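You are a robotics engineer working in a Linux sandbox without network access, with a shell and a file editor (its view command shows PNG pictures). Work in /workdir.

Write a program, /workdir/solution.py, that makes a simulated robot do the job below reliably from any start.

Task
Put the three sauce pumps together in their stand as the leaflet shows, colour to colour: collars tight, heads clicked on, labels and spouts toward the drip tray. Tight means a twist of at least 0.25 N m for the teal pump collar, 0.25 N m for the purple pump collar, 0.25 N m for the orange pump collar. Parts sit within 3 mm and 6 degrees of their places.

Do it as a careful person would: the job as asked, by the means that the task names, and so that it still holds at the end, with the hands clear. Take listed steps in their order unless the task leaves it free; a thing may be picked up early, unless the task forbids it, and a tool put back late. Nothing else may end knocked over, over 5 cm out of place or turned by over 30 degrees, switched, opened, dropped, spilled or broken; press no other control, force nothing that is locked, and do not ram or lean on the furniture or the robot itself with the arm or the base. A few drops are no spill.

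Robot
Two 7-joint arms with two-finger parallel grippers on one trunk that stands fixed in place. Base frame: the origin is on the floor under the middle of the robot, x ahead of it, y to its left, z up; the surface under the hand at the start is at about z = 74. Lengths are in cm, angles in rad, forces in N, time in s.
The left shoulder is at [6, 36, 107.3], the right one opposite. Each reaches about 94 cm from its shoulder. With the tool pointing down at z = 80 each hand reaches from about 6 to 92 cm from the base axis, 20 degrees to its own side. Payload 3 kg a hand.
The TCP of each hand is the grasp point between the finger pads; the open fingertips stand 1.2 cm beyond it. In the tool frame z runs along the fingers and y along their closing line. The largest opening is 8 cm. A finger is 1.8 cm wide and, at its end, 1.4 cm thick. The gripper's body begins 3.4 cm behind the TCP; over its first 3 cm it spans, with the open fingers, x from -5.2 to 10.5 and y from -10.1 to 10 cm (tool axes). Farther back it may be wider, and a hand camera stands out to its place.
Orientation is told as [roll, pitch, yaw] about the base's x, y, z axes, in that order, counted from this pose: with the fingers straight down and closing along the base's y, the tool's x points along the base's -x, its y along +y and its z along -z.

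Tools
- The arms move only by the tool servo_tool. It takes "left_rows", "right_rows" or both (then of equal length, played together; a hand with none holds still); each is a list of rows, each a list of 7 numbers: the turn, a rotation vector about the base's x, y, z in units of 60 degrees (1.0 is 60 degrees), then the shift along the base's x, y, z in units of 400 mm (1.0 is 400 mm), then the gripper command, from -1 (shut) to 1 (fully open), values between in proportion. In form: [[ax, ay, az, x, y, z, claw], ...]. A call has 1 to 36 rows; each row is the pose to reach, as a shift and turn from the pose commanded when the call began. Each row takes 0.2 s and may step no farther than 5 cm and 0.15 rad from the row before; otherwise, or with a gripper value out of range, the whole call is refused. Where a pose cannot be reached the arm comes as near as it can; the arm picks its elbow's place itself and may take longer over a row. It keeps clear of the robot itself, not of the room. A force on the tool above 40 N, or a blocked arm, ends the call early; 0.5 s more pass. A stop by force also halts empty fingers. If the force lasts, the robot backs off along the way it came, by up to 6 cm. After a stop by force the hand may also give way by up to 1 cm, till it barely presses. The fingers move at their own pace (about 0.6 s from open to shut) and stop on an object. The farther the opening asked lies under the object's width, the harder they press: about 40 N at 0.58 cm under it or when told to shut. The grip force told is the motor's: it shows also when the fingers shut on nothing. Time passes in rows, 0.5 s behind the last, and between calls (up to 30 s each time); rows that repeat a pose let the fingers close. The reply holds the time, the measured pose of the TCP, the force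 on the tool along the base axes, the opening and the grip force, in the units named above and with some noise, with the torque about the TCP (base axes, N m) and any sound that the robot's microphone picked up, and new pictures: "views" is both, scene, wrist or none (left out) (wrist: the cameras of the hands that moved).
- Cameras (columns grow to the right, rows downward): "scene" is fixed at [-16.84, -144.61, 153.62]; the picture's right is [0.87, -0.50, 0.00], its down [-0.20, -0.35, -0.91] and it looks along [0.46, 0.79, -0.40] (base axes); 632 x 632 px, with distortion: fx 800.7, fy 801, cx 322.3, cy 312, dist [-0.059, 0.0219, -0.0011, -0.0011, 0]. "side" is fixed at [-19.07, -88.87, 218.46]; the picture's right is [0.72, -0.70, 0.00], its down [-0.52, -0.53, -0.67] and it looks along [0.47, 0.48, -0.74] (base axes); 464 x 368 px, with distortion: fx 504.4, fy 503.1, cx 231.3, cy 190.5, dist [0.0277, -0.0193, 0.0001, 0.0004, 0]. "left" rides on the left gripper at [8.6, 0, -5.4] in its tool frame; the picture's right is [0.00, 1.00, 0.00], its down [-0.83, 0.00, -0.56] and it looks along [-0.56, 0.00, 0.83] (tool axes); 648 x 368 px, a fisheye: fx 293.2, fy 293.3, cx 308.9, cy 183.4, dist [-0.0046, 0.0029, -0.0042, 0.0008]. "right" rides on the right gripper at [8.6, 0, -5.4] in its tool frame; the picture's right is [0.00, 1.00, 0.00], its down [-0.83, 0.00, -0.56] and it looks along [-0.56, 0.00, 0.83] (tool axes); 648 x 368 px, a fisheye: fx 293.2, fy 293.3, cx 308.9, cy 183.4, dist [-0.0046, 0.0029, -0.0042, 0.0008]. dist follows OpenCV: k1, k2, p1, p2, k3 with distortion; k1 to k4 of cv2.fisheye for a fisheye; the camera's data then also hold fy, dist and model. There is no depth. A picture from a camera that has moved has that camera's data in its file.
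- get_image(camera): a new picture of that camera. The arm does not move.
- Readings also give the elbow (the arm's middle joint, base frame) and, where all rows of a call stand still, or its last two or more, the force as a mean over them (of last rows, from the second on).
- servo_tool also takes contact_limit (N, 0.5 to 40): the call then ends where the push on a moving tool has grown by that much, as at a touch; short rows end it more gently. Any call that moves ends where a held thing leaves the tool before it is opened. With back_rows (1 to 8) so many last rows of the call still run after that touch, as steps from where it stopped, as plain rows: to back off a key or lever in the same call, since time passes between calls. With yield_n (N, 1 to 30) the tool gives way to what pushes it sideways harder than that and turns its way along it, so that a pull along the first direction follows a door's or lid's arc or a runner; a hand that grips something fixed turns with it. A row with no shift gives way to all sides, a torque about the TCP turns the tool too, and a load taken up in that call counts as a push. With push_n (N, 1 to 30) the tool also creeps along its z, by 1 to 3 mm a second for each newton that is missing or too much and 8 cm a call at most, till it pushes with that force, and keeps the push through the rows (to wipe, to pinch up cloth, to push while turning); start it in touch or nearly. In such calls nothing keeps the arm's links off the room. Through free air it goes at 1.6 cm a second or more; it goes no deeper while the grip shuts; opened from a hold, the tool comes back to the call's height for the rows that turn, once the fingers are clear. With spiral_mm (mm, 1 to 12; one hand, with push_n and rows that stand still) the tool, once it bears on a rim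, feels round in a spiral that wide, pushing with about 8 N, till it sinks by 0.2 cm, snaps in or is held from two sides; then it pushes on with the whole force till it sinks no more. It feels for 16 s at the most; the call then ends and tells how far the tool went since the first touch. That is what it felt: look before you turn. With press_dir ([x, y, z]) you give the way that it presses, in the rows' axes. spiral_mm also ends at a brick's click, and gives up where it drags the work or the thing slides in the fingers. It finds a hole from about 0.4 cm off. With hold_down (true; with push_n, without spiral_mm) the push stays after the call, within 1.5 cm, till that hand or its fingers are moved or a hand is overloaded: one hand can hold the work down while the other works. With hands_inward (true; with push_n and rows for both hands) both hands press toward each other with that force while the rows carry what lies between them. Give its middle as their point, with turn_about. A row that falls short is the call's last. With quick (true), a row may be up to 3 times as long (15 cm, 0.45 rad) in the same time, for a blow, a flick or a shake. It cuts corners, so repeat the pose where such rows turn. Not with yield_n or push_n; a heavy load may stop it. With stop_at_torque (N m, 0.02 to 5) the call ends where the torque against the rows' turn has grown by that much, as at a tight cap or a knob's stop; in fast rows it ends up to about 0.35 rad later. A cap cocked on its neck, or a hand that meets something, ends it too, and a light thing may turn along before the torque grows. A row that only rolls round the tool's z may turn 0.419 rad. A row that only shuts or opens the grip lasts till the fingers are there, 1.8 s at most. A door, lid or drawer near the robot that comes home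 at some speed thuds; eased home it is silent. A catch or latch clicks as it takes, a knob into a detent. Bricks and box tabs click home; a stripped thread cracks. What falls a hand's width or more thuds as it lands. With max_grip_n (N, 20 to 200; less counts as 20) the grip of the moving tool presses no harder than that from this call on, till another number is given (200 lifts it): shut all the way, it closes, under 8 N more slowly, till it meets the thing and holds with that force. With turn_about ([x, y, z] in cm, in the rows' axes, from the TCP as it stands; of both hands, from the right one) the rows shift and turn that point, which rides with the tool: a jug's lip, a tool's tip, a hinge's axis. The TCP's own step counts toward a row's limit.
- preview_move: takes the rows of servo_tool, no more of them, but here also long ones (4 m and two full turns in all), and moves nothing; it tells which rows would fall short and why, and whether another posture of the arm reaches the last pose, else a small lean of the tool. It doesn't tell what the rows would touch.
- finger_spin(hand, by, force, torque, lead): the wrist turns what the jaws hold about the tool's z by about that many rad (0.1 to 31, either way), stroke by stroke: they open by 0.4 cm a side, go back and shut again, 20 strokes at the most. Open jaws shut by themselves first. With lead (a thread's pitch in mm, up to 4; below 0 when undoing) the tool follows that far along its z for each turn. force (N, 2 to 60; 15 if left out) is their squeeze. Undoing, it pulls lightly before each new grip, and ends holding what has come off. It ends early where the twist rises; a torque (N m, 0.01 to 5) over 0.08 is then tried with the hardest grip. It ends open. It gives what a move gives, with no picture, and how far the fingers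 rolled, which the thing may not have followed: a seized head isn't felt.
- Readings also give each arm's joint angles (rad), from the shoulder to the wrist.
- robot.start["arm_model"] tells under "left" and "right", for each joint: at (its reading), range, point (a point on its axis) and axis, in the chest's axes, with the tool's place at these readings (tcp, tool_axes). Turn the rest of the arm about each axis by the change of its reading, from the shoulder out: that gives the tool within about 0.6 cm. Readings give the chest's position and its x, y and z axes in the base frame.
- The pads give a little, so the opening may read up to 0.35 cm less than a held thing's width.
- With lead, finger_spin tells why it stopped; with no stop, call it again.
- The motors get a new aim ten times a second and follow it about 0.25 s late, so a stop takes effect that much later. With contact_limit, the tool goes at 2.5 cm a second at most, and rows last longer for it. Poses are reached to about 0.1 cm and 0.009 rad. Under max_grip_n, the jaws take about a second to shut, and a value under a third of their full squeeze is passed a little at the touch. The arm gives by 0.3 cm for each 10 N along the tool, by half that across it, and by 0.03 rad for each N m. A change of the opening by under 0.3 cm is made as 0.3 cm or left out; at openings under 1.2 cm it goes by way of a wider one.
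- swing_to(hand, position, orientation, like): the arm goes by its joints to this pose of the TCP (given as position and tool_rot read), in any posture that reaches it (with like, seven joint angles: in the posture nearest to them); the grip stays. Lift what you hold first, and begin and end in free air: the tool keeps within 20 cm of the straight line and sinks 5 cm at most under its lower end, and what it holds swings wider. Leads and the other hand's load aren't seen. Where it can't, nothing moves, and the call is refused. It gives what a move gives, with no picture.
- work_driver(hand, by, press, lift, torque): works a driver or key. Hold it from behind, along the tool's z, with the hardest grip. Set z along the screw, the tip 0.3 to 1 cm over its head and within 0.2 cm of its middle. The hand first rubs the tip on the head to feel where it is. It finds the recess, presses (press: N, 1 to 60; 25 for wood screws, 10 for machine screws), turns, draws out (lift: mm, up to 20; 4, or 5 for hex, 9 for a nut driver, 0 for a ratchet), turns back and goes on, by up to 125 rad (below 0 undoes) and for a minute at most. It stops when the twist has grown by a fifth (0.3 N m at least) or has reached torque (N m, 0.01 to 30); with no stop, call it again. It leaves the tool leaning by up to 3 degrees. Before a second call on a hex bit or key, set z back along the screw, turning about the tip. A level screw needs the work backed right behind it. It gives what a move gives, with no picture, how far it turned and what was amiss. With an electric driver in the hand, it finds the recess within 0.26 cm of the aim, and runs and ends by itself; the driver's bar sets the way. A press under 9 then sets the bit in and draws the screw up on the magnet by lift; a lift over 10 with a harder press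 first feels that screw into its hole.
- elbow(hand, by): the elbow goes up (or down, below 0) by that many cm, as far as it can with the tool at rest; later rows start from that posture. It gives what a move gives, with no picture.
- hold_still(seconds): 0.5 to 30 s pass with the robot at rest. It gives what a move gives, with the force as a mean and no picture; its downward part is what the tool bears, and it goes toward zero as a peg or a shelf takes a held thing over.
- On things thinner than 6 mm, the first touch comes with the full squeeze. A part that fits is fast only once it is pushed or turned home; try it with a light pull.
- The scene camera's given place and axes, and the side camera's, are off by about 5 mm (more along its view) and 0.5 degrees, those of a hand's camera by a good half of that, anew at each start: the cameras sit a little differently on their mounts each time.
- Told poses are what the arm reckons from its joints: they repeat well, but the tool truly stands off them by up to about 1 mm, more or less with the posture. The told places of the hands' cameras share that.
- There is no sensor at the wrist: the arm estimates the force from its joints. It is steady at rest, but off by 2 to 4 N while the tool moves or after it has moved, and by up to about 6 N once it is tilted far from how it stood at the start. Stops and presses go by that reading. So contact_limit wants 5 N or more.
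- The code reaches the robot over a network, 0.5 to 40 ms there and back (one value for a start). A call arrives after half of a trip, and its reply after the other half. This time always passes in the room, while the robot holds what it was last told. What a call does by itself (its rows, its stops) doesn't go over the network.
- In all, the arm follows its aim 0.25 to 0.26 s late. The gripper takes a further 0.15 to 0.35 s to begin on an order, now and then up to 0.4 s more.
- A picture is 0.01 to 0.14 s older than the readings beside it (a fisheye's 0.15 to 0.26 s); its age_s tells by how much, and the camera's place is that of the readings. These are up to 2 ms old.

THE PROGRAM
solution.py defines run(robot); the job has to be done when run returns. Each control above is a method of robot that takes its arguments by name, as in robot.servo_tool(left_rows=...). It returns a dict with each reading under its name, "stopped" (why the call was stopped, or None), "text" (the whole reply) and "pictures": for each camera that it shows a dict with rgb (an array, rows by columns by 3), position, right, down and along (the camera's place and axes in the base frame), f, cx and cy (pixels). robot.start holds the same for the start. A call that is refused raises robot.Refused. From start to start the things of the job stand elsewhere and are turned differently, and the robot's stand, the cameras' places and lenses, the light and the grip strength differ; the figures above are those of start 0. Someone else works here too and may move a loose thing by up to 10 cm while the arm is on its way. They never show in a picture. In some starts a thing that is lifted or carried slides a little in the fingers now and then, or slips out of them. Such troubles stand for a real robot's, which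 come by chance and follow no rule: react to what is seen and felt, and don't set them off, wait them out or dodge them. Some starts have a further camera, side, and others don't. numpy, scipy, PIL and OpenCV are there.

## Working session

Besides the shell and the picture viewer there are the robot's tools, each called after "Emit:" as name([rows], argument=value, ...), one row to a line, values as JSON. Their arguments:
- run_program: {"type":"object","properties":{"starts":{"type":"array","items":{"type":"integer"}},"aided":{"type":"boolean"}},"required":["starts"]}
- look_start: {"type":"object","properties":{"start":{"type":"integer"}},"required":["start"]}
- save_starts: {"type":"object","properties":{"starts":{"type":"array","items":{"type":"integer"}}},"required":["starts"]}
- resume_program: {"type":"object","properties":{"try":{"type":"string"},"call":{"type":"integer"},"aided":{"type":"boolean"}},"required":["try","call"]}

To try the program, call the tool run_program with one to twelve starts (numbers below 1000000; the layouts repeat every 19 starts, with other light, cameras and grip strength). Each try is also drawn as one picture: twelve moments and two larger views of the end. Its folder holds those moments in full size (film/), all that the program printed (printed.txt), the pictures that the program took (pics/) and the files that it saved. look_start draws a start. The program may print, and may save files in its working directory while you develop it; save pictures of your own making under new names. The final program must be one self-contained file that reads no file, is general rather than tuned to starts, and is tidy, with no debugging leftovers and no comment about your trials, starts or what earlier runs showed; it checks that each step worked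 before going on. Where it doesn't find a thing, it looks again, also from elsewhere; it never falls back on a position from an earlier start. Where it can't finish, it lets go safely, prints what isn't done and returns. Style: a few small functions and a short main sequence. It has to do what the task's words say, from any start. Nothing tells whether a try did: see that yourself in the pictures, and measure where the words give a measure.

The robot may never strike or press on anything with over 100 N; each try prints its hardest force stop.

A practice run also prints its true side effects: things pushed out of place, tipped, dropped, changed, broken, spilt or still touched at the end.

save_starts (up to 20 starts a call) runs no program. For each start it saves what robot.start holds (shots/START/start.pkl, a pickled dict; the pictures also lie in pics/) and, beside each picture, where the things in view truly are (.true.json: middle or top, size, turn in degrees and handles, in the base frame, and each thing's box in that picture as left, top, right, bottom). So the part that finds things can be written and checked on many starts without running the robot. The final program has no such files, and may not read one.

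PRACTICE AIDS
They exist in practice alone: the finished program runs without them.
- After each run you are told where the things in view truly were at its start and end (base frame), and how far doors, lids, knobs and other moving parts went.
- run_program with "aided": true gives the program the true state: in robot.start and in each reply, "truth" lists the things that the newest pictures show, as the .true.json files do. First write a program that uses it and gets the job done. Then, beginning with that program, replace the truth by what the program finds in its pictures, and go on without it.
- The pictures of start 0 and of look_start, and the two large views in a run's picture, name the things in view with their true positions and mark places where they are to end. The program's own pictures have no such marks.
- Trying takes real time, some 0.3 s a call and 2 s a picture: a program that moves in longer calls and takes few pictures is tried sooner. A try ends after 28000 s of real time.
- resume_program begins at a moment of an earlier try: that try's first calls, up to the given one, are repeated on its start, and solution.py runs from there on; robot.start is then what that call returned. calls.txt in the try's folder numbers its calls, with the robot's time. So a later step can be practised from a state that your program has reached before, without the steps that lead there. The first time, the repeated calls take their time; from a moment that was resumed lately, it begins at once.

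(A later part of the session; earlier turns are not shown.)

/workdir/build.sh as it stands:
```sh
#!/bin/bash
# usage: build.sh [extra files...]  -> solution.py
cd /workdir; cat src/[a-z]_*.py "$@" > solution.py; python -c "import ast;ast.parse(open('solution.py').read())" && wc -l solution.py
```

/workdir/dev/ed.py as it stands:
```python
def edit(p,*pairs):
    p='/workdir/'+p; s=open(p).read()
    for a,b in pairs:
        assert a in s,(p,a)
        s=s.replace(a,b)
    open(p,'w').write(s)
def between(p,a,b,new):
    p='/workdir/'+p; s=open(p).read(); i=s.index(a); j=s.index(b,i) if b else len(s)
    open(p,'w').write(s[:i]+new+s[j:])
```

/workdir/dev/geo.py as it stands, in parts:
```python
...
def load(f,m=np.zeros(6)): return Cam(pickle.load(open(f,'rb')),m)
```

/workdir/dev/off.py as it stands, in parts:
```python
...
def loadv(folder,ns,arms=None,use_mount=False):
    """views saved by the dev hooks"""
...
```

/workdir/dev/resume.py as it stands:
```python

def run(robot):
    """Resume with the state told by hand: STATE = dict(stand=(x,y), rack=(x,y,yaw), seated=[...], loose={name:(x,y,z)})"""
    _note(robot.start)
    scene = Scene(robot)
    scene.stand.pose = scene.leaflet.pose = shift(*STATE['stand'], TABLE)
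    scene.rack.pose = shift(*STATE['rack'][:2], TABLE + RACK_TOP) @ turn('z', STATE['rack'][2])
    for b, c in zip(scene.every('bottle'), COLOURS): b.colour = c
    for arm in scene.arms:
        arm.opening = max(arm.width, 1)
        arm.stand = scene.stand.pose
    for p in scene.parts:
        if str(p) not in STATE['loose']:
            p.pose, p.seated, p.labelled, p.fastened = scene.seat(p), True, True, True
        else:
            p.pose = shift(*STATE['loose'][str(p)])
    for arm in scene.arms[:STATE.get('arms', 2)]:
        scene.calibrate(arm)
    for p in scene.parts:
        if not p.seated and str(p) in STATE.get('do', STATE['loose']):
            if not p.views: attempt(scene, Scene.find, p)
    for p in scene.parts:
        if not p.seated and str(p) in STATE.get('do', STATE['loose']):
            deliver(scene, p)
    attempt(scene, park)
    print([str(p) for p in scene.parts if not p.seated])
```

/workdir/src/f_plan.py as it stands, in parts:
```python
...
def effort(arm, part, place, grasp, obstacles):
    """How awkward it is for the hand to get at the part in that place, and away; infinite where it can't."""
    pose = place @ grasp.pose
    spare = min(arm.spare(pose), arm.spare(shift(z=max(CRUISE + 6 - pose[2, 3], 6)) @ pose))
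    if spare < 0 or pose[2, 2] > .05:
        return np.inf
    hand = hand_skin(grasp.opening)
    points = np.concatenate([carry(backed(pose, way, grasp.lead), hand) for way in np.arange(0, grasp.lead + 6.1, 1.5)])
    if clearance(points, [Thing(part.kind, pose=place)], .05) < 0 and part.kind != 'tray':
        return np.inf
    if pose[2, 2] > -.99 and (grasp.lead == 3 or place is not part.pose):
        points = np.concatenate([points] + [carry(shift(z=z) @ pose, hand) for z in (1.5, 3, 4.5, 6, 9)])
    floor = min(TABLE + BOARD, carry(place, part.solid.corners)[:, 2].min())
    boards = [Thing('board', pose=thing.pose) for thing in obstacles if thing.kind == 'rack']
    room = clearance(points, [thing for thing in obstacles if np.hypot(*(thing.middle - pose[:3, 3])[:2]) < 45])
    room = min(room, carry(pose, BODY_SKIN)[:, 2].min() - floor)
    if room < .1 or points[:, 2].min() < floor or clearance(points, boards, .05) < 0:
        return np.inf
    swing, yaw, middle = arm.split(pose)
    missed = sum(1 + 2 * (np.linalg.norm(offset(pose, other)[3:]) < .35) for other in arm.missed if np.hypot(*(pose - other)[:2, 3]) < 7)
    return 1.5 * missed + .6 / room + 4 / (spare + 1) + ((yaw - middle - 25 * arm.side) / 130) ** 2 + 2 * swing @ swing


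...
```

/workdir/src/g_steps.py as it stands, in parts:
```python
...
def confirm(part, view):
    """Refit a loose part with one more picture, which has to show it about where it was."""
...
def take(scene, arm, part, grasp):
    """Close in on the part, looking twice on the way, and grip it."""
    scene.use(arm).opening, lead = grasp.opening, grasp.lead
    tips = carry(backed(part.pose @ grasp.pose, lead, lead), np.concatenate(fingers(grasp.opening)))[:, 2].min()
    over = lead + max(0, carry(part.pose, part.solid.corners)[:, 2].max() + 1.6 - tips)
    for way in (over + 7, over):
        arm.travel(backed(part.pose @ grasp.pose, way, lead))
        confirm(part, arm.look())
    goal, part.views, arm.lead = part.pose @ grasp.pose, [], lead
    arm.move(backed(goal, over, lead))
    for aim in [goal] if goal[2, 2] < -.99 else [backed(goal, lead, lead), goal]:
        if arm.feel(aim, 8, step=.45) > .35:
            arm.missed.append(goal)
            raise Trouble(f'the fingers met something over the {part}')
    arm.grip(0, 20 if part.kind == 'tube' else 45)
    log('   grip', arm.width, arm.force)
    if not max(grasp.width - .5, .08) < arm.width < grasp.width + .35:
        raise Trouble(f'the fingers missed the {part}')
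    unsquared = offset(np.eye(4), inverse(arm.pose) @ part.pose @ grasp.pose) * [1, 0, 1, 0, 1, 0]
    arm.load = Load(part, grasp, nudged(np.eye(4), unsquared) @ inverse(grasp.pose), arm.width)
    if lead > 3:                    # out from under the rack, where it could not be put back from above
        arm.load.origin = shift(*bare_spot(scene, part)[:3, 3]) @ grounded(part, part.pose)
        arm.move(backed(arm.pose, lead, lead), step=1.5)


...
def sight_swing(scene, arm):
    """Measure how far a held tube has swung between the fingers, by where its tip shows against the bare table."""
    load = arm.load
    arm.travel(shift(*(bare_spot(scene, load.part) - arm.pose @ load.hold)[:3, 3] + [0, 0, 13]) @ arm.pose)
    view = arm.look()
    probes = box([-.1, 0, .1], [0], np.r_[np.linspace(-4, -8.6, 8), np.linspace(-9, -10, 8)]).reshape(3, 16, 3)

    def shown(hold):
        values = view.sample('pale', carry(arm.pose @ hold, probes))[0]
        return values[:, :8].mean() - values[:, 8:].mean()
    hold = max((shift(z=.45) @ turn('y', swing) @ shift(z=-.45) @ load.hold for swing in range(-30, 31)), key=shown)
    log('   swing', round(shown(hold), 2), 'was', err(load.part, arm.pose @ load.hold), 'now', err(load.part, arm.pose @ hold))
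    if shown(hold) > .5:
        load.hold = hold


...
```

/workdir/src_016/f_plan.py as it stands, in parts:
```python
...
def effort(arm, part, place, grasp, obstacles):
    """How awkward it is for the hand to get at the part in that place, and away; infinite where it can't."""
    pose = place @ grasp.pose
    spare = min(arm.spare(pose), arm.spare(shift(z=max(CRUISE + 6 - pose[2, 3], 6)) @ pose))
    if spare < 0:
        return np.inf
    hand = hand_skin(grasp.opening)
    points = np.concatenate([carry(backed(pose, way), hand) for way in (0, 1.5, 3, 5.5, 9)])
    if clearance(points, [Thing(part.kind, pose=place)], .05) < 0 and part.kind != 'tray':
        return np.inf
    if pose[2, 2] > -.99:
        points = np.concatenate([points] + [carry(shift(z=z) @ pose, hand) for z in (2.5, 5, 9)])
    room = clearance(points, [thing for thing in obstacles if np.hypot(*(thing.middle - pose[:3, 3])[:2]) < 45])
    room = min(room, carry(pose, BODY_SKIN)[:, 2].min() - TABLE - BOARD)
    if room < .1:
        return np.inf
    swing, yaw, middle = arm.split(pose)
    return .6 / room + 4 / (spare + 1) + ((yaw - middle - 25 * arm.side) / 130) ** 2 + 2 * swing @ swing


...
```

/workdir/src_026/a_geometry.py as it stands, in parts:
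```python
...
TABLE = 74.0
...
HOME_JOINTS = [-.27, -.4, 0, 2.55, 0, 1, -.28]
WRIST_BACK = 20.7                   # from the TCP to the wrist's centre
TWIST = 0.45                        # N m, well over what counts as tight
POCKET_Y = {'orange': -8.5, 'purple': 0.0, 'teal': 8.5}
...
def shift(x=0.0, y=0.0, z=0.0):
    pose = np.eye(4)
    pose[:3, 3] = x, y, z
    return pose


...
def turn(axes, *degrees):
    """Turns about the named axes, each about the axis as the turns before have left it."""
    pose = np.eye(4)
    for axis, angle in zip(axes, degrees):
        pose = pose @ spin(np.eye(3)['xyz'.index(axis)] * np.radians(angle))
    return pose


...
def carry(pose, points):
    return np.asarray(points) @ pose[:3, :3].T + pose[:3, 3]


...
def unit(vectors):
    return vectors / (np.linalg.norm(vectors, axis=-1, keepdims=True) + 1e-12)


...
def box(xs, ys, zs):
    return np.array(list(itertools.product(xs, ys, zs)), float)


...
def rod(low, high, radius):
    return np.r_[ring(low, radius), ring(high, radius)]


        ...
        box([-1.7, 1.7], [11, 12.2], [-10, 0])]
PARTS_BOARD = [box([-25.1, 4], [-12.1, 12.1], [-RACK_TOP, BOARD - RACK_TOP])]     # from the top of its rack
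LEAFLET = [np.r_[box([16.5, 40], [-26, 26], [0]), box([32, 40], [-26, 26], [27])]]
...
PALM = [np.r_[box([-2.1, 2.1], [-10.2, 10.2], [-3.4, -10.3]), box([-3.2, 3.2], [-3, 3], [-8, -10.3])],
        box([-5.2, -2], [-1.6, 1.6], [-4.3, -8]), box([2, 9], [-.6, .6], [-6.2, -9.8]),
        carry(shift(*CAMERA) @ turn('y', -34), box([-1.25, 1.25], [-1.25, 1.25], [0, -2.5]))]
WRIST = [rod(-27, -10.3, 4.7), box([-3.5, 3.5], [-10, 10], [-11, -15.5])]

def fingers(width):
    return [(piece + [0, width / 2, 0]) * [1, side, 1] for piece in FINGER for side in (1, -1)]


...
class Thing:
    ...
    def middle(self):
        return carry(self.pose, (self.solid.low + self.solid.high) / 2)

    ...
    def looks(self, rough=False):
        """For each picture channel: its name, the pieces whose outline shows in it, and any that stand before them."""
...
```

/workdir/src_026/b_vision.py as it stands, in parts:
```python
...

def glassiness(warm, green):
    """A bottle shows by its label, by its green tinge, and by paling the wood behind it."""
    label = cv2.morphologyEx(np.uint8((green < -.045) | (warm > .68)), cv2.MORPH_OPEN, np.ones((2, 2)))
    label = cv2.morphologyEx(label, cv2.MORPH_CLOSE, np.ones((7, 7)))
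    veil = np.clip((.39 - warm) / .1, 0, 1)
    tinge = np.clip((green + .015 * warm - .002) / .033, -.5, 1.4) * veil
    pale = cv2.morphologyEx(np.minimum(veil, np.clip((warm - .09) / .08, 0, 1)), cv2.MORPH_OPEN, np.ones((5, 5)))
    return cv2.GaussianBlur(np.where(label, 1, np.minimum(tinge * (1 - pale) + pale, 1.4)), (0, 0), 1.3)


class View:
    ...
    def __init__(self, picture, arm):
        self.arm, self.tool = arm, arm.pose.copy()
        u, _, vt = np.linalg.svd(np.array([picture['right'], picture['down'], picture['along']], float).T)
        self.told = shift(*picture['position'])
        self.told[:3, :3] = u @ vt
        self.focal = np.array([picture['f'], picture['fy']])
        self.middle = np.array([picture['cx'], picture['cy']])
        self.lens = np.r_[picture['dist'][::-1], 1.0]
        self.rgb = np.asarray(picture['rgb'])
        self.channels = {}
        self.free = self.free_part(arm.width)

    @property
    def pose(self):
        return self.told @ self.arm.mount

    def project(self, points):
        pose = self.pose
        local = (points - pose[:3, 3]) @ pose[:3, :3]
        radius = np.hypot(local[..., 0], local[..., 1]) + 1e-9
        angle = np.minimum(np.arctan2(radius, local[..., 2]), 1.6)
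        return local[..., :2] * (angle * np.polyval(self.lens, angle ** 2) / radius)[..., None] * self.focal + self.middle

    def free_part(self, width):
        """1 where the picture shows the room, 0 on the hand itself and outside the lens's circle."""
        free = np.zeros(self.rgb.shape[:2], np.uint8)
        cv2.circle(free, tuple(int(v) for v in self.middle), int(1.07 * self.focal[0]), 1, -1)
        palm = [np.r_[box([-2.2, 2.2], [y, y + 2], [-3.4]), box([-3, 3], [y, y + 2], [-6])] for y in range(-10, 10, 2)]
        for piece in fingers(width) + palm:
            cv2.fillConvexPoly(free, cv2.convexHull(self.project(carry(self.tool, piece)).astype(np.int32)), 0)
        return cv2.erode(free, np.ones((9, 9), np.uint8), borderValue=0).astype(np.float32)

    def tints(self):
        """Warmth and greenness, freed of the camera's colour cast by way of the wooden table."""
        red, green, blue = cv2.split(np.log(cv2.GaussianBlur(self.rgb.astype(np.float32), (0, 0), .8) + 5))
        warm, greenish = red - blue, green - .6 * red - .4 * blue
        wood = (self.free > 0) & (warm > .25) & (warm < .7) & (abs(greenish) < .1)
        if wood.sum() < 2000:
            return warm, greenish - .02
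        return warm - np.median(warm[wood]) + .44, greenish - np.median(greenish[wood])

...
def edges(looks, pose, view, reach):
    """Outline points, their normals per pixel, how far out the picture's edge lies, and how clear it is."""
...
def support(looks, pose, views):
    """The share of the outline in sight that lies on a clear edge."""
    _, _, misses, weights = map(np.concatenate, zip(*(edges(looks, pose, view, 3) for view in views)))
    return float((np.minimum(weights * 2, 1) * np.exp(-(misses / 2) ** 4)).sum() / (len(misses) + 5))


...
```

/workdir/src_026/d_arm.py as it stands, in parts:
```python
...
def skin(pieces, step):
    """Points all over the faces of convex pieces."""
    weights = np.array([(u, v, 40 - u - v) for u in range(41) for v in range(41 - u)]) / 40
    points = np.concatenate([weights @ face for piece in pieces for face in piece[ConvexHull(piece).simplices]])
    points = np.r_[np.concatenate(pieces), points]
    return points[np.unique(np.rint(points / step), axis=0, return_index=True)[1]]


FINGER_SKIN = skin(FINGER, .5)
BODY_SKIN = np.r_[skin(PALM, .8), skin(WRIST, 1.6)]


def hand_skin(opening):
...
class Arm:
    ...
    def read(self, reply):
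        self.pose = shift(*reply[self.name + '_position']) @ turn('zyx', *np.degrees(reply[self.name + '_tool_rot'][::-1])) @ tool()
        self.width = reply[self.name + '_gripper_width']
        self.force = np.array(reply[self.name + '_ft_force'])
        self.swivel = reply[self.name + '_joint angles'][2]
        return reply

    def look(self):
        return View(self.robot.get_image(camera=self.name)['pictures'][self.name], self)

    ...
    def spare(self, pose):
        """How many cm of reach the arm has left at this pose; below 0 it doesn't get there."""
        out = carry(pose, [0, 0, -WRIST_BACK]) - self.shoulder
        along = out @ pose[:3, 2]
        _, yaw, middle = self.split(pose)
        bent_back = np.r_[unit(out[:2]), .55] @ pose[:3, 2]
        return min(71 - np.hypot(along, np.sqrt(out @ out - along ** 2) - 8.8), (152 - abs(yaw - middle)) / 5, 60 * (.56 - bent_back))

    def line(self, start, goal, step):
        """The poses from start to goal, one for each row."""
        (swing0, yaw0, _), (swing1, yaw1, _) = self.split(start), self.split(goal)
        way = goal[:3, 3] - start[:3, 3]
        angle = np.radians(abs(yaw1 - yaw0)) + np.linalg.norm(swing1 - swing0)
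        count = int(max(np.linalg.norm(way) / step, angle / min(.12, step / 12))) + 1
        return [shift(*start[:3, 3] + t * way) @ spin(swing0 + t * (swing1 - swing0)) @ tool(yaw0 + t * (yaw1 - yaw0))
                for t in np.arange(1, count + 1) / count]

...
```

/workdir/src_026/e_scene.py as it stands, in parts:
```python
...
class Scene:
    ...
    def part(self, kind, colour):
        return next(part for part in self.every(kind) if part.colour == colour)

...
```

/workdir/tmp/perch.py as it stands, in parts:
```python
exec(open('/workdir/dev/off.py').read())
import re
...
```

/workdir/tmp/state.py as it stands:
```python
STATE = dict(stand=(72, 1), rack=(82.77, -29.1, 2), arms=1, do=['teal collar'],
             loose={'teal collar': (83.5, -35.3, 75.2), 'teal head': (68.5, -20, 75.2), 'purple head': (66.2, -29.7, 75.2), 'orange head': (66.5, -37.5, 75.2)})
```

```bash
cd /workdir; export OMP_NUM_THREADS=1 OPENBLAS_NUM_THREADS=1; python - <<'E'
exec(open('dev/ed.py').read())
edit('src/b_vision.py',
("""        self.free = self.free_part(arm.width)
""","""        self.free = np.zeros(self.rgb.shape[:2], np.uint8)          # 1 where nothing stands in the way
        cv2.circle(self.free, tuple(int(v) for v in self.middle), int(1.07 * self.focal[0]), 1, -1)
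        self.free = cv2.erode(self.free, RIM, borderValue=0).astype(np.float32)
        self.mask(arm.pose, fingers(arm.width) + PALM_FACE)
"""),
("        self.arm, self.tool = arm, arm.pose.copy()\n","        self.arm = arm\n"))
between('src/b_vision.py',"    def free_part(self, width):","    def tints(self):",'''    def mask(self, pose, pieces):
        """Leave out what these pieces hide."""
        hidden = np.zeros(self.free.shape, np.uint8)
        for piece in pieces:
            cv2.fillConvexPoly(hidden, cv2.convexHull(self.project(carry(pose, piece)).astype(np.int32)), 1)
        self.free[cv2.dilate(hidden, RIM) > 0] = 0

''')
edit('src/b_vision.py',("def glassiness(","RIM = np.ones((9, 9), np.uint8)     # the margin kept from what hides the view\n\n\ndef glassiness("))
edit('src/a_geometry.py',("PARTS_BOARD = ","RACK_BAR = [box([-1.7, 1.7], [y, y + 3.05], [-1, 0]) for y in np.arange(-12.2, 12, 3.05)]\nPARTS_BOARD = "),
("WRIST = [","PALM_FACE = [np.r_[box([-2.2, 2.2], [y, y + 2], [-3.4]), box([-3, 3], [y, y + 2], [-6])] for y in range(-10, 10, 2)]\nWRIST = ["))
edit('src/g_steps.py',("        confirm(part, arm.look())\n","""        view = arm.look()
        if scene.rack.pose is not None and part.middle[2] < TABLE + 4:
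            view.mask(scene.rack.pose, RACK_BAR)
        confirm(part, view)
"""))
E
grep -n "\.tool\b" src/*.py dev/*.py | head; sed -n 1,55p src/b_vision.py; cat dev/ed.py
```

```text
dev/ex9.py:10:            log(arm.name, [(x.n, x.pose[:3, 3].round(), round(tilt(x.tool @ tool()))) for x in v])
dev/t11.py:4:    looks=th.looks(); at=v.tool
dev/t11.py:18:            g=sight(v,th,s@h,*args); e=(carry(v.tool@g,foot)-carry(v.tool@h,foot))
dev/t23.py:19:        S=np.array([evidence(looks,v.tool@turn('y',a)@base,v,.55) for a in A])
dev/t24.py:14:        pose=v.tool@turn('y',a)@hold
dev/t24.py:17:    A=np.arange(-45,46); S=np.array([shown(a) for a in A]); p=v.tool@turn('y',A[S.argmax()])@hold
dev/t7.py:4:    ims.append(draw(v,[([('lines',BOSS+DIP)],v.tool@v.p['hold'])],None,2)[130:640,520:720])

# ---------------------------------------------------------------- pictures

RIM = np.ones((9, 9), np.uint8)     # the margin kept from what hides the view


def glassiness(warm, green):
    """A bottle shows by its label, by its green tinge, and by paling the wood behind it."""
    label = cv2.morphologyEx(np.uint8((green < -.045) | (warm > .68)), cv2.MORPH_OPEN, np.ones((2, 2)))
    label = cv2.morphologyEx(label, cv2.MORPH_CLOSE, np.ones((7, 7)))
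    veil = np.clip((.39 - warm) / .1, 0, 1)
    tinge = np.clip((green + .015 * warm - .002) / .033, -.5, 1.4) * veil
    pale = cv2.morphologyEx(np.minimum(veil, np.clip((warm - .09) / .08, 0, 1)), cv2.MORPH_OPEN, np.ones((5, 5)))
    return cv2.GaussianBlur(np.where(label, 1, np.minimum(tinge * (1 - pale) + pale, 1.4)), (0, 0), 1.3)


class View:
    """One picture of a hand's fisheye camera."""

    def __init__(self, picture, arm):
        self.arm = arm
        u, _, vt = np.linalg.svd(np.array([picture['right'], picture['down'], picture['along']], float).T)
        self.told = shift(*picture['position'])
        self.told[:3, :3] = u @ vt
        self.focal = np.array([picture['f'], picture['fy']])
        self.middle = np.array([picture['cx'], picture['cy']])
        self.lens = np.r_[picture['dist'][::-1], 1.0]
        self.rgb = np.asarray(picture['rgb'])
        self.channels = {}
        self.free = np.zeros(self.rgb.shape[:2], np.uint8)          # 1 where nothing stands in the way
        cv2.circle(self.free, tuple(int(v) for v in self.middle), int(1.07 * self.focal[0]), 1, -1)
        self.free = cv2.erode(self.free, RIM, borderValue=0).astype(np.float32)
        self.mask(arm.pose, fingers(arm.width) + PALM_FACE)

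    @property
    def pose(self):
        return self.told @ self.arm.mount

    def project(self, points):
        pose = self.pose
        local = (points - pose[:3, 3]) @ pose[:3, :3]
        radius = np.hypot(local[..., 0], local[..., 1]) + 1e-9
        angle = np.minimum(np.arctan2(radius, local[..., 2]), 1.6)
        return local[..., :2] * (angle * np.polyval(self.lens, angle ** 2) / radius)[..., None] * self.focal + self.middle

    def mask(self, pose, pieces):
        """Leave out what these pieces hide."""
        hidden = np.zeros(self.free.shape, np.uint8)
        for piece in pieces:
            cv2.fillConvexPoly(hidden, cv2.convexHull(self.project(carry(pose, piece)).astype(np.int32)), 1)
        self.free[cv2.dilate(hidden, RIM) > 0] = 0

    def tints(self):
        """Warmth and greenness, freed of the camera's colour cast by way of the wooden table."""
        red, green, blue = cv2.split(np.log(cv2.GaussianBlur(self.rgb.astype(np.float32), (0, 0), .8) + 5))
def edit(p,*pairs):
    p='/workdir/'+p; s=open(p).read()
    for a,b in pairs:
        assert a in s,(p,a)
        s=s.replace(a,b)
    open(p,'w').write(s)
def between(p,a,b,new):
    p='/workdir/'+p; s=open(p).read(); i=s.index(a); j=s.index(b,i) if b else len(s)
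    open(p,'w').write(s[:i]+new+s[j:])
```

```bash
cd /workdir; export OMP_NUM_THREADS=1 OPENBLAS_NUM_THREADS=1; cat > tmp/look19.py <<'E'
exec(open('dev/off.py').read())
V,arms=loadv('runs/030_start162',[19,34,64,18],use_mount=True)
t=Thing('collar','teal',shift(83.53,-35.34,75.2))
for v in V:
    a=support(t.looks(),t.pose,[v]); v.mask(shift(82.77,-29.1,85.2)@turn('z',2),RACK_BAR); print(a,support(t.looks(),t.pose,[v]),len(edges(t.looks(),t.pose,v,3)[0]))
E
python tmp/look19.py; ./build.sh dev/hooks.py dev/resume.py tmp/state.py
```

```text
0.37756596328523206 0.7066967530885352 13
0.3513919020708672 0.702791653970861 13
0.3032825732017015 0.5854957529171796 13
0.4880016951463886 0.6836224636593 11
1516 solution.py
```

Emit:
resume_program(try="029_start162", call=282, aided=true)

```text
start 162: the program ran to its end; ended at 934 s after 91 calls; force stops 0; side effects: none; picture: runs/031_start162/film.png
truly, at the start (base frame, cm): teal tasting bottle middle [80.5, 42.2, 80.6], turned -102.0 degrees; teal pump tube middle [83.0, -36.9, 82.8], turned 92.0 degrees; purple tasting bottle middle [79.4, 25.1, 80.6], turned 2.0 degrees; purple pump tube middle [82.5, -21.3, 82.8], turned 92.0 degrees; orange tasting bottle middle [71.3, 40.8, 80.6], turned -170.0 degrees; orange pump tube middle [82.8, -29.1, 82.8], turned 92.0 degrees; steel drip tray middle [63.7, 35.6, 76.0], turned -83.0 degrees; teal pump collar middle [74.8, -31.2, 76.2], turned -59.0 degrees; teal pump head middle [67.3, -21.7, 76.5], turned -147.0 degrees; purple pump collar middle [72.3, -38.2, 76.2], turned 100.0 degrees; purple pump head middle [63.9, -29.7, 76.5], turned -88.0 degrees; orange pump collar middle [74.2, -16.3, 75.8], turned 134.0 degrees; orange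 pump head middle [64.2, -37.5, 76.5], turned -88.0 degrees; grey parts board middle [72.3, -29.4, 79.6], turned -88.0 degrees; grey bottle board middle [72.6, 31.9, 74.6], turned -87.0 degrees; pump stand middle [72.0, 1.0, 75.5], turned -90.0 degrees
truly, at the end (base frame, cm): teal tasting bottle middle [75.1, 9.5, 80.4], turned -88.0 degrees; teal pump tube middle [75.1, 9.5, 83.4], turned 119.0 degrees; purple tasting bottle middle [75.1, 1.0, 80.4], turned -89.0 degrees; purple pump tube middle [75.1, 1.0, 83.4], turned 109.0 degrees; orange tasting bottle middle [75.1, -7.4, 80.4], turned -90.0 degrees; orange pump tube middle [75.0, -7.4, 83.4], turned 94.0 degrees; steel drip tray middle [68.3, 0.9, 75.8], turned -90.0 degrees; teal pump collar middle [75.1, 9.5, 85.4], turned 100.0 degrees; teal pump head middle [67.3, -21.7, 76.5], turned -147.0 degrees; purple pump collar middle [75.1, 1.0, 85.4], turned -76.0 degrees; purple pump head middle [64.2, -29.5, 76.2], turned -85.0 degrees; orange pump collar middle [75.1, -7.4, 85.4], turned -105.0 degrees; orange pump head middle [64.2, -37.5, 76.5], turned -88.0 degrees; grey bottle board middle [72.6, 31.9, 74.6], turned -87.0 degrees
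['orange head', 'purple head', 'teal head']
```

```bash
cd /workdir; cat runs/031_start162/log.txt | cut -c1-220
```

```text
 694.3 c-1 v0       [right p=[ 81.   -30.49  95.7 ] w=7.98 F=[-1.8 -0.1 -1.4]] ['taken']
 694.3 c0 v0       [left p=[ 45.01  47.97 105.  ] w=5.19 F=[ 0.7  2.  -0.3]] ['taken']
 707.4 c8 v4 calibrated right [71.95  1.   75.49] yaw -0.0 tilt 0.0 ERR [-0.05  0.   -0.01] yaw -0.0 truetilt 0 [ 0.08  0.35 -0.75 -0.17 -0.14 -0.13] 0.7224271074746522
 726.0 c18 v9 scan teal collar 0.58 [ 83.5  -35.27  76.2 ] yaw -6.1 tilt 0.0 ERR [-0.    0.03  0.  ] yaw 0.0 truetilt 0
 741.3 c26 v13   near teal collar 0.52 [ 83.5  -35.31  76.2 ] yaw -159.8 tilt 0.0 ERR [-0.   -0.01  0.  ] yaw 0.0 truetilt 0
 758.8 c36 v18 scan teal collar 0.73 [ 83.55 -35.35  76.2 ] yaw 0.6 tilt 0.0 ERR [ 0.05 -0.05  0.  ] yaw 0.0 truetilt 0
 758.8 c36 v18 seat teal collar right 14.5 (array([-0.23, -0.91,  0.  ]), np.float64(165.59920290237784)) (array([-0.24, -0.91,  0.  ]), np.float64(164.9845014430997))
 765.9 c38 v19    confirm [0.64 0.72] 0.11
 765.9 c38 v19    refit [ 83.51 -35.34  76.2 ] yaw 0.6 tilt 0.0 ERR [ 0.01 -0.04  0.  ] yaw 0.0 truetilt 0
 767.3 c40 v20    confirm [0.73 0.85] 0.1
 767.3 c40 v20    refit [ 83.45 -35.32  76.2 ] yaw 0.6 tilt 0.0 ERR [-0.05 -0.02  0.  ] yaw 0.0 truetilt 0
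 769.2 c42 v20    feel -0.01 [-1.1  2.6 -0.1] 
 773.0 c43 v20       [right p=[ 82.58 -35.07  77.69] w=5.19 F=[-3.5  2.   0.2]] ['the right forearm leant on something, up to 35 N']
 773.0 c43 v20    feel 0.26 [-3.5  2.   0.2] 
 774.6 c44 v20       [right p=[ 82.58 -35.24  77.68] w=3.81 F=[-2.1  1.5  0.6]] ['the right forearm leant on something, up to 34 N']
 774.6 c44 v20    grip 3.81 [-2.1  1.5  0.6]
 776.5 c45 v20       [right p=[ 77.02 -33.65  81.52] w=3.81 F=[-2.2  1.6  0.2]] ['the right forearm leant on something, up to 24 N']
 782.6 c48 v21    in hand 0.75 0.75 0.13 [ 0.01  0.06  0.07 -0.19  0.96 -0.03] was [75.05  9.52 92.5 ] yaw 0.1 tilt 0.2 ERR [-0.15  0.12 -0.1 ] yaw 0.0 truetilt 1 now [75.12  9.43 92.48] yaw -0.0 tilt 1.1 ERR [-0.08  0.0
 782.6 c48 v21    stand 0.54 [71.95  1.01 75.5 ] yaw 0.0 tilt 0.0 ERR [-0.05  0.01  0.  ] yaw 0.0 truetilt 0
 782.6 c48 v21    under 0.5 [75.03  9.47 83.4 ] yaw 0.0 tilt 0.0 ERR [-0.07 -0.03 -0.  ] yaw 0.0 truetilt 0
 788.7 c50 v21    feel -0.06 [-2.2  1.7  0.1] stopped in row 21 (right hand): the force on the tool change
 791.7 c53 v22    let go 0.85 [ 0.05 -0.07  0.    0.11 -0.05  0.42] [75.06  9.41 86.04] yaw 0.5 tilt 0.2 ERR [-0.04 -0.09 -0.06] yaw 0.0 truetilt 0
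 791.7 c53 v22 seat teal collar left 2.6 (array([0., 0., 0.]), np.float64(-44.50134995350503)) (array([0., 0., 0.]), np.float64(-44.50134995350503))
 804.9 c57 v23    confirm [0.52 0.62] 0.08
 804.9 c57 v23    refit [75.05  9.42 86.03] yaw 0.5 tilt 0.3 ERR [-0.05 -0.08 -0.07] yaw 0.0 truetilt 0
 806.3 c59 v24    confirm [0.4 0.5] 0.1
 806.3 c59 v24    refit [75.02  9.45 85.99] yaw 0.5 tilt 0.4 ERR [-0.08 -0.05 -0.11] yaw 0.0 truetilt 0
 809.5 c61 v24    feel -0.01 [2.2 0.7 0.3] 
 811.1 c62 v24    grip 3.84 [2.2 0.7 0.1]
 813.4 c64 v24    feel 0.0 [1.8 0.5 0.6] stopped in row 2 (left hand): the force on the tool changed 
 882.4 c65 v24       [left p=[75.08  9.42 86.75] w=5.88 F=[-0.1  1.5 -0.1]] ['fingers rolled: 19.024', 'strokes: 7']
 882.4 c65 v24    spin  [75.08  9.42 86.75] -0.02
 885.2 c68 v25    let go 0.6 [ 0.09 -0.08 -0.07 -0.04  0.25  1.28] [75.2   9.42 85.33] yaw 1.3 tilt 0.3 ERR [ 0.1  -0.08 -0.07] yaw 0.0 truetilt 0
 885.2 c68 v25 seat teal collar left 5.1 (array([-0.,  0.,  0.]), np.float64(-43.717637822529355)) (array([-0.,  0.,  0.]), np.float64(-43.717637822529355))
 886.8 c69 v25       [left p=[75.05  9.45 93.89] w=5.19 F=[ 1.7  0.3 -2.4]] ['left hand out of reach, approached as far as the arm can: row 1']
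 886.8 c69 v25    elbow 0.349
 894.4 c72 v26    confirm [0.31 0.58] 0.22
 894.4 c72 v26    refit [75.16  9.44 85.28] yaw 1.3 tilt 0.3 ERR [ 0.06 -0.06 -0.12] yaw 0.0 truetilt 0
 895.8 c74 v27    confirm [0.28 0.49] 0.23
 895.8 c74 v27    refit [75.07  9.51 85.19] yaw 1.3 tilt 0.4 ERR [-0.03  0.01 -0.21] yaw 0.0 truetilt 0
 898.9 c76 v27    feel 0.01 [0.1 0.1 0.4] 
 900.6 c77 v27    grip 3.9 [0.2 0.4 0.5]
 902.8 c79 v27    feel -0.01 [-1.4 -0.9  0.8] stopped in row 2 (left hand): the force on the tool changed 
 915.9 c80 v27       [left p=[75.09  9.51 86.6 ] w=5.97 F=[ 1.6 -0.1 -0.2]] ['fingers rolled: 0.035', 'strokes: 2', 'stopped: the twist at the wrist rose to the torque asked for']
 915.9 c80 v27    spin the twist at the wrist rose to the torque asked for [75.09  9.51 86.6 ] -0.2
 918.8 c83 v28    let go 0.49 [-0.1   0.09 -0.05 -0.03 -0.13  0.77] [75.    9.59 85.35] yaw 0.8 tilt 0.1 ERR [-0.1   0.09 -0.05] yaw 0.0 truetilt 0
 928.3 c89 v31    stand 0.59 [72.    1.01 75.5 ] yaw 0.2 tilt 0.0 ERR [0.   0.01 0.  ] yaw 0.2 truetilt 0
 928.3 c89 v31 inspect teal collar 0.78 [75.11  9.49 85.07] yaw -2.5 tilt 4.1 ERR [ 0.01 -0.01 -0.33] yaw 0.0 truetilt 0
 928.3 c89 v31 DONE teal collar [75.11  9.49 85.07] yaw -2.5 tilt 4.1 ERR [ 0.01 -0.01 -0.33] yaw 0.0 truetilt 0
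```

```bash
cd /workdir; grep -l "leant" runs/*/log.txt; grep -h "leant" runs/*/log.txt | cut -c1-200 | head -20; ls runs/031_start162 runs/031_start162/film; sed -n 1,5p runs/031_start162/calls.txt; cat dev/plantest.py; python - <<'E'
import pickle,glob,numpy as np
f=sorted(glob.glob('shots/*/start.pkl'))[0]
s=pickle.load(open(f,'rb'))
print(s['arm_model']['right'])
E
```

```text
runs/017_start63/log.txt
runs/031_start162/log.txt
 843.9 c280 v91       [right p=[69.47  4.55 89.77] w=1.69 F=[-0.8 -1.2 -3.5]] ['the right forearm leant on something, up to 32 N', 'stopped in row 6 (right hand): the arm was blocked (forearm on somet
 844.8 c281 v91       [right p=[69.53  4.53 89.82] w=1.69 F=[-0.2 -0.9 -3.7]] ['the right forearm leant on something, up to 26 N', 'stopped in row 2 (right hand): the arm was blocked; the commanded po
 845.8 c282 v91       [right p=[69.53  4.5  89.71] w=1.69 F=[-1.6 -1.4 -3.5]] ['the right forearm leant on something, up to 44 N', 'stopped in row 3 (right hand): the arm was blocked (forearm on somet
 846.8 c283 v91       [right p=[69.54  4.5  89.73] w=1.69 F=[-0.9 -1.  -2.8]] ['the right forearm leant on something, up to 9 N']
 847.9 c284 v91       [right p=[69.55  4.46 89.73] w=2.99 F=[-0.3 -1.3 -2.7]] ['the right forearm leant on something, up to 14 N']
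 848.8 c285 v91       [right p=[68.99  4.31 89.94] w=2.99 F=[-0.7 -1.4 -3.6]] ['the right forearm leant on something, up to 28 N', 'stopped in row 2 (right hand): the arm was blocked (hand on somethin
 851.4 c287 v91       [right p=[67.55  4.27 91.36] w=3.0 F=[-1.5 -0.5 -3.7]] ['the right forearm leant on something, up to 33 N', 'stopped in row 3 (right hand): the arm was blocked (hand on something
 773.0 c43 v20       [right p=[ 82.58 -35.07  77.69] w=5.19 F=[-3.5  2.   0.2]] ['the right forearm leant on something, up to 35 N']
 774.6 c44 v20       [right p=[ 82.58 -35.24  77.68] w=3.81 F=[-2.1  1.5  0.6]] ['the right forearm leant on something, up to 34 N']
 776.5 c45 v20       [right p=[ 77.02 -33.65  81.52] w=3.81 F=[-2.2  1.6  0.2]] ['the right forearm leant on something, up to 24 N']
runs/031_start162:
calls.txt
film
film.png
log.txt
pics
printed.txt
solution.py
v

runs/031_start162/film:
00_694s.png
01_694s.png
02_733s.png
03_733s.png
04_773s.png
05_773s.png
06_882s.png
07_882s.png
08_930s.png
09_930s.png
10_934s.png
11_934s.png
1 0.1 s get_image
2 0.1 s get_image
3 4.1 s servo_tool
4 8.0 s servo_tool
5 8.1 s get_image
import pickle,glob,sys,time
for f in sorted(glob.glob('/workdir/src/[a-g]_*.py')): exec(compile(open(f).read(),f,'exec'))
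np.set_printoptions(precision=2,suppress=True,linewidth=220)
NAMES={'bottle':'{} tasting bottle','collar':'{} pump collar','head':'{} pump head','tube':'{} pump tube','tray':'steel drip tray','stand':'pump stand'}
MID={'bottle':[0,0,5.4],'collar':[0,0,1],'head':[-2.35,0,1.3],'tube':[0,0,-2.4],'tray':[0,0,.8],'stand':[0,0,1.5]}
POSES=pickle.load(open('/workdir/data/poses.pkl','rb')); TRUTHS=[pickle.load(open(f'/workdir/data/truth{k}.pkl','rb')) for k in range(19)]
LAY=lambda T: TRUTHS.index(T) if T in TRUTHS else None
def tp(T,th):
    t=T[NAMES[th.kind].format(th.colour)]
    if (LAY(T),th.kind,th.colour) in POSES: return POSES[LAY(T),th.kind,th.colour]
    c=np.array(t['centre']); R=turn('z',t['yaw']+90)
    if t['tilt']>2:
        S=np.array(T['pump stand']['centre']); rel=c-S
        if th.kind=='collar': R=turn('x',-t['tilt'] if rel[1]>-30 else t['tilt'])
        if th.kind=='bottle': R=turn('x',-t['tilt'] if rel[1]>30 else t['tilt'])@turn('z',90)
        if th.kind=='tray': R=R
        if th.kind=='head': R=turn('z',t['yaw']-13)@turn('yx',-9.4,90); R[:3,3]=0
    return shift(*c)@R@shift(*-np.array(MID[th.kind]))
class R: pass
FV=R(); FV.arm=R(); FV.arm.stand=None
for s in (eval(sys.argv[1]) if len(sys.argv)>1 else range(19)):
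    T=pickle.load(open(f'/workdir/data/truth{s}.pkl','rb')); r=R(); r.start=pickle.load(open(f'/workdir/shots/{s}/start.pkl','rb'))
    sc=Scene(r); t0=time.time()
    for b,c in zip(sc.every('bottle'),COLOURS): b.colour=c
    for th in [sc.stand]+sc.parts: th.pose=tp(T,th); th.views=[FV]
    sc.leaflet.pose=sc.stand.pose; sc.place_rack(); out=[]
    def desc(part,w):
        a=w.arm; p0=a.split(part.pose@w.grasp.pose); p1=a.split(w.goal@w.grasp.pose)
        return f"{a.name[0]}{w.cost:.1f}({p0[1]:.0f}/{np.degrees(np.linalg.norm(p0[0])):.0f}>{p1[1]:.0f}/{np.degrees(np.linalg.norm(p1[0])):.0f})"
    def stg(part):
        w=plan_staging(sc,part)
        if not w: out.append(f'{part.kind[:2]}{(part.colour or " ")[0]} NOSTAGE'); return False
        out.append(f'{part.kind[:2]}{(part.colour or " ")[0]} stage '+desc(part,w)); part.pose=w.goal; part.staged=True; return True
    sc.parts.sort(key=lambda p:(list(SEAT_Z).index(p.kind),not (p.kind=='head' and p.toppled)))
    for k,part in enumerate(sc.parts):
        if k==1:
            bottles=[Thing('bottle',pose=sc.seat(Thing('bottle',c))) for c in COLOURS]
            for q in sc.every('collar','head'):
                if hemmed_in(sc,q): out.append('early'); stg(q)
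        w=plan_seating(sc,part)
        d=plan_staging(sc,part) if not w or w.cost>5.5 else None
        if (not w or d and d.cost<w.cost-1.5) and stg(part): w=plan_seating(sc,part)
        out.append(f'{part.kind[:2]}{(part.colour or " ")[0]} '+(desc(part,w) if w else 'FAIL')); part.pose=sc.seat(part)
    out=[o for o in out if 'stage' in o or 'FAIL' in o or 'NOS' in o or o=='early' or float(o.split()[-1][1:].split('(')[0])>5.3]
    print(s,' | '.join(out),f'{time.time()-t0:.0f}s',flush=True)
{'at': [0.03351, -0.29304, 0.08308, 2.4487, 0.02845, 0.98506, 0.09634], 'range': [[-2.86234, 2.86234], [-1.72788, 1.72788], [-2.86234, 2.86234], [0.10472, 3.03687], [-2.86234, 2.86234], [-0.57596, 3.12414], [-3.64774, 2.07694]], 'point': [[6.0, -36.0, 0.0], [6.0, -36.0, 0.0], [-3.13, -36.31, 30.25], [4.72, -35.36, 32.63], [41.08, -31.57, 18.28], [41.08, -31.57, 18.28], [49.84, -30.72, 7.58]], 'axis': [[0.0, 0.0, 1.0], [-0.0334, 0.9994, 0.0], [-0.2888, -0.0097, 0.9573], [-0.1128, 0.9933, -0.024], [0.8295, 0.0808, -0.5527], [-0.0971, 0.9953, -0.0002], [0.0001, -0.0002, -1.0]], 'slides': [False, False, False, False, False, False, False], 'tcp': [49.84, -30.72, -2.42], 'tool_axes': [[-1.0, -0.0009, -0.0001], [-0.0009, 1.0, -0.0002], [0.0001, -0.0002, -1.0]]}
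```

View /workdir/runs/031_start162/film.png

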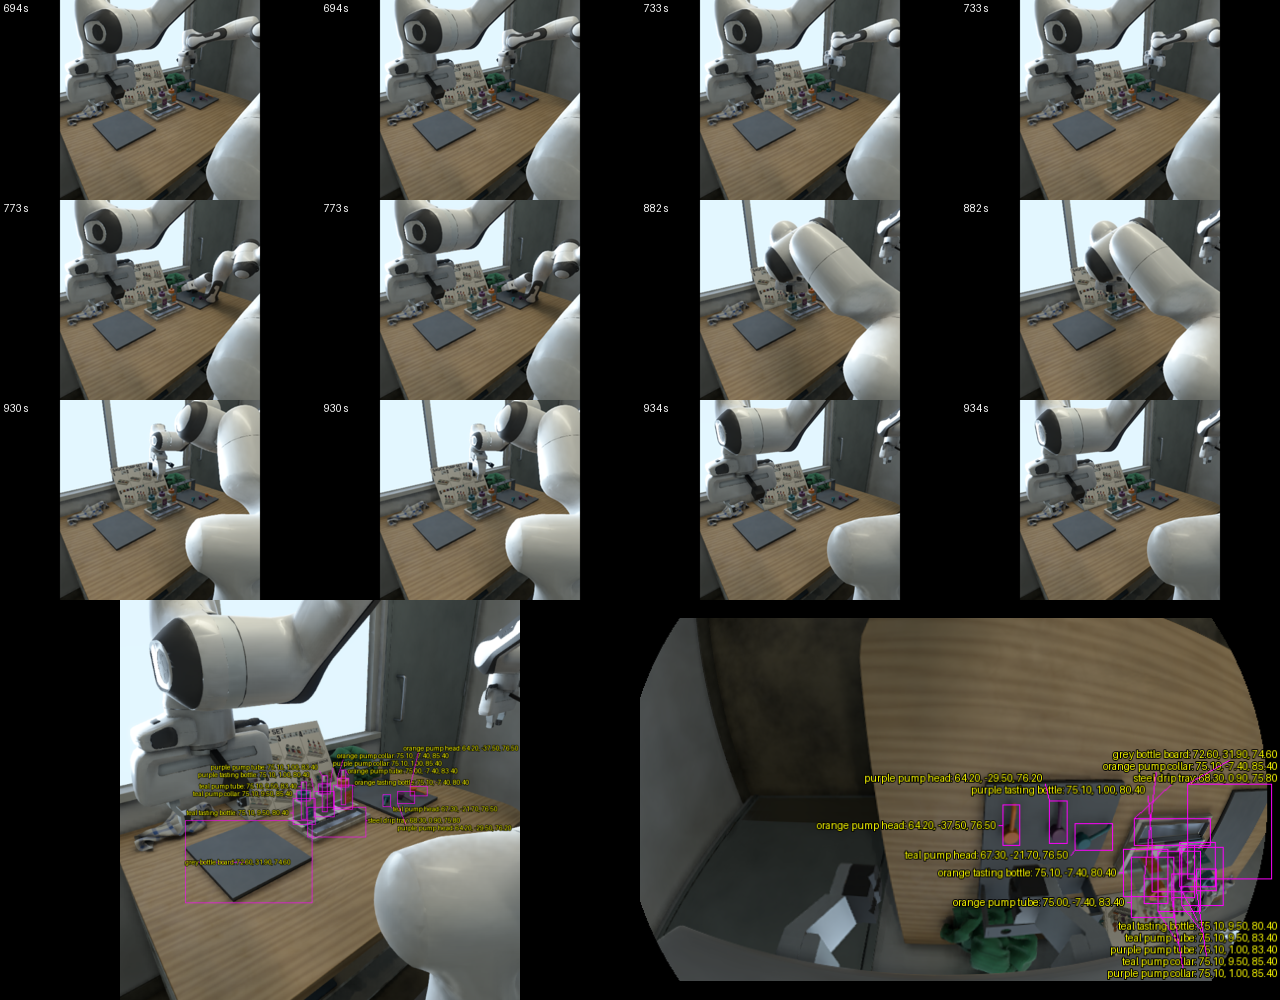

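```bash
cd /workdir; python - <<'E'
import cv2
im=cv2.imread('runs/031_start162/film/04_773s.png'); print(im.shape)
h,w=im.shape[:2]
cv2.imwrite('tmp/a.png',cv2.resize(im[int(h*.15):int(h*.62),int(w*.53):],None,fx=3,fy=3,interpolation=cv2.INTER_CUBIC))
E
```

```text
(400, 640, 3)
```

View /workdir/tmp/a.png

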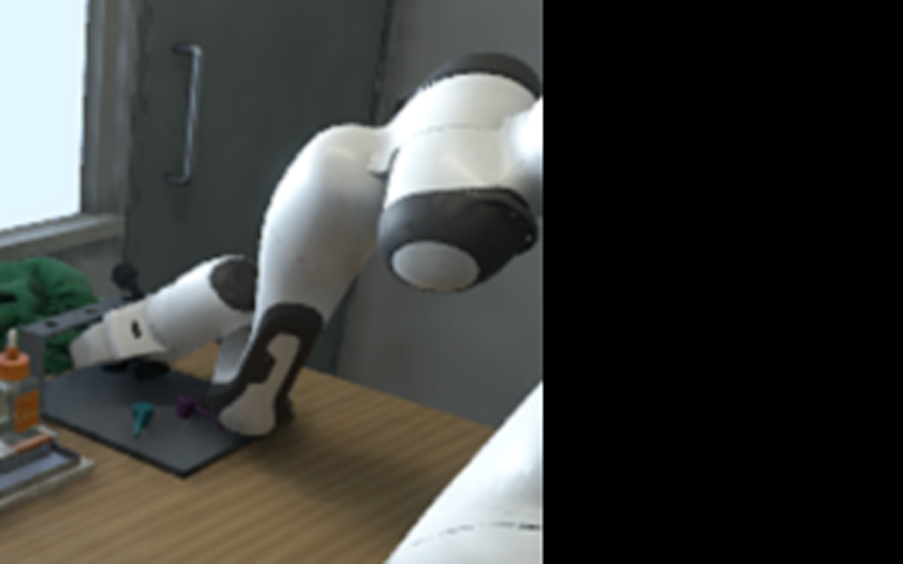

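```bash
cd /workdir; export OMP_NUM_THREADS=1 OPENBLAS_NUM_THREADS=1; cp -r src src_031; python - <<'E'
exec(open('dev/ed.py').read())
edit('src/d_arm.py',
("BODY_SKIN = np.r_[skin(PALM, .8), skin(WRIST, 1.6)]\n","BODY_SKIN = np.r_[skin(PALM, .8), skin(WRIST, 1.6)]\nKNUCKLE_SKIN = skin([carry(turn('x', 90), rod(-11, 11, 6.2))], 1.2)\n"),
("along ** 2) - 8.8)","along ** 2) - KNUCKLE)"),
("    def line(self, start, goal, step):",'''    def knuckle(self, pose):
        """Points on the wrist's joint, which juts out toward the robot, and hangs low when the fingers point away."""
        back, along = carry(pose, [0, 0, -WRIST_BACK]), pose[:3, 2]
        inward = (self.shoulder - back) * [1, 1, 0]
        middle = back + KNUCKLE * unit(inward - (inward @ along) * along)
        return carry(shift(*middle) @ turn('z', np.degrees(np.arctan2(inward[1], inward[0]))), KNUCKLE_SKIN)

    def line(self, start, goal, step):'''))
edit('src/a_geometry.py',("WRIST_BACK = 20.7                   # from the TCP to the wrist's centre\n","WRIST_BACK, KNUCKLE = 20.7, 8.8     # from the TCP back to the wrist's joint, and aside to it\n"))
edit('src/f_plan.py',("""    if pose[2, 2] > -.99 and (grasp.lead == 3 or place is not part.pose):
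        points = np.concatenate([points] + [carry(shift(z=z) @ pose, hand) for z in (1.5, 3, 4.5, 6, 9)])
""","""    if pose[2, 2] > -.99:
        lifts = (1.5, 3, 4.5, 6, 9) if grasp.lead == 3 or place is not part.pose else ()
        points = np.concatenate([points, arm.knuckle(pose)] + [carry(shift(z=z) @ pose, hand) for z in lifts])
"""))
E
(python dev/plantest.py 'range(0,19,2)' > tmp/p0.txt 2>&1 &  python dev/plantest.py 'range(1,19,2)' > tmp/p1.txt 2>&1; wait); cat tmp/p0.txt tmp/p1.txt | sort -n
```

```text
0 bop stage l2.2(-17/10>-75/10) 47s
1 early | coo stage r3.7(100/30>60/0) 54s
2 early | coo stage r2.4(90/28>60/0) 55s
3 early | coo stage r4.1(104/26>60/12) | early | het stage r6.8(-30/22>77/22) | boo l5.4(90/45>0/45) 49s
4 cop r5.9(5/20>45/20) | cot r5.9(-43/20>45/20) 43s
5 boo stage l2.2(-6/0>-75/0) 48s
6 early | coo stage r4.3(99/38>60/0) | boo l5.7(98/45>0/45) | het stage r3.3(92/9>105/0) | het r7.0(105/11>-15/79) 55s
7 bop stage l4.4(92/45>-75/45) | bot stage l2.8(-106/28>-75/35) 46s
8 early | coo stage r2.7(92/33>60/0) 56s
9  44s
10 tr  stage l4.0(-83/0>-90/0) | early | coo stage r2.4(93/25>60/0) 44s
11 boo stage l4.1(-186/10>-75/10) 39s
12 cot r5.6(3/28>45/28) 48s
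13 early | coo stage r2.2(89/27>60/0) 56s
14 boo stage l1.8(-6/0>-75/0) 46s
15  47s
16 coo r5.7(31/28>45/28) 45s
17 coo r5.6(-48/20>45/20) 48s
18  46s
```

```bash
cd /workdir; export OMP_NUM_THREADS=1 OPENBLAS_NUM_THREADS=1; cat > tmp/state.py <<'E'
STATE = dict(stand=(72, 1), rack=(82.77, -29.1, 2), arms=2,
             loose={'teal collar': (83.5, -35.3, 75.2), 'teal head': (68.5, -20, 75.2), 'purple head': (66.2, -29.7, 75.2), 'orange head': (66.5, -37.5, 75.2)})
E
./build.sh dev/hooks.py dev/resume.py tmp/state.py
```

```text
1525 solution.py
```

Emit:
resume_program(try="029_start162", call=282, aided=true)

```text
start 162: the program ran to its end; ended at 1237 s after 209 calls; force stops 0; side effects: none; picture: runs/032_start162/film.png
truly, at the start (base frame, cm): teal tasting bottle middle [80.5, 42.2, 80.6], turned -102.0 degrees; teal pump tube middle [83.0, -36.9, 82.8], turned 92.0 degrees; purple tasting bottle middle [79.4, 25.1, 80.6], turned 2.0 degrees; purple pump tube middle [82.5, -21.3, 82.8], turned 92.0 degrees; orange tasting bottle middle [71.3, 40.8, 80.6], turned -170.0 degrees; orange pump tube middle [82.8, -29.1, 82.8], turned 92.0 degrees; steel drip tray middle [63.7, 35.6, 76.0], turned -83.0 degrees; teal pump collar middle [74.8, -31.2, 76.2], turned -59.0 degrees; teal pump head middle [67.3, -21.7, 76.5], turned -147.0 degrees; purple pump collar middle [72.3, -38.2, 76.2], turned 100.0 degrees; purple pump head middle [63.9, -29.7, 76.5], turned -88.0 degrees; orange pump collar middle [74.2, -16.3, 75.8], turned 134.0 degrees; orange pump head middle [64.2, -37.5, 76.5], turned -88.0 degrees; grey parts board middle [72.3, -29.4, 79.6], turned -88.0 degrees; grey bottle board middle [72.6, 31.9, 74.6],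 turned -87.0 degrees; pump stand middle [72.0, 1.0, 75.5], turned -90.0 degrees
truly, at the end (base frame, cm): teal tasting bottle middle [75.2, 9.5, 80.4], turned -90.0 degrees; teal pump tube middle [75.1, 9.6, 83.4], turned 117.0 degrees; purple tasting bottle middle [75.2, 1.1, 80.4], turned -90.0 degrees; purple pump tube middle [75.2, 1.1, 83.4], turned 108.0 degrees; orange tasting bottle middle [75.2, -7.4, 80.4], turned -90.0 degrees; orange pump tube middle [75.1, -7.4, 83.4], turned 94.0 degrees; steel drip tray middle [68.3, 0.9, 75.8], turned -90.0 degrees; teal pump collar middle [75.2, 9.5, 85.4], turned 97.0 degrees; teal pump head middle [72.7, 9.5, 89.9], turned -89.0 degrees; purple pump collar middle [75.2, 1.1, 85.4], turned -76.0 degrees; purple pump head middle [72.8, 1.0, 89.9], turned -89.0 degrees; orange pump collar middle [75.2, -7.4, 85.4], turned -106.0 degrees; orange pump head middle [72.7, -7.4, 89.9], turned -89.0 degrees; grey bottle board middle [72.6, 31.9, 74.6], turned -87.0 degrees
[]
```

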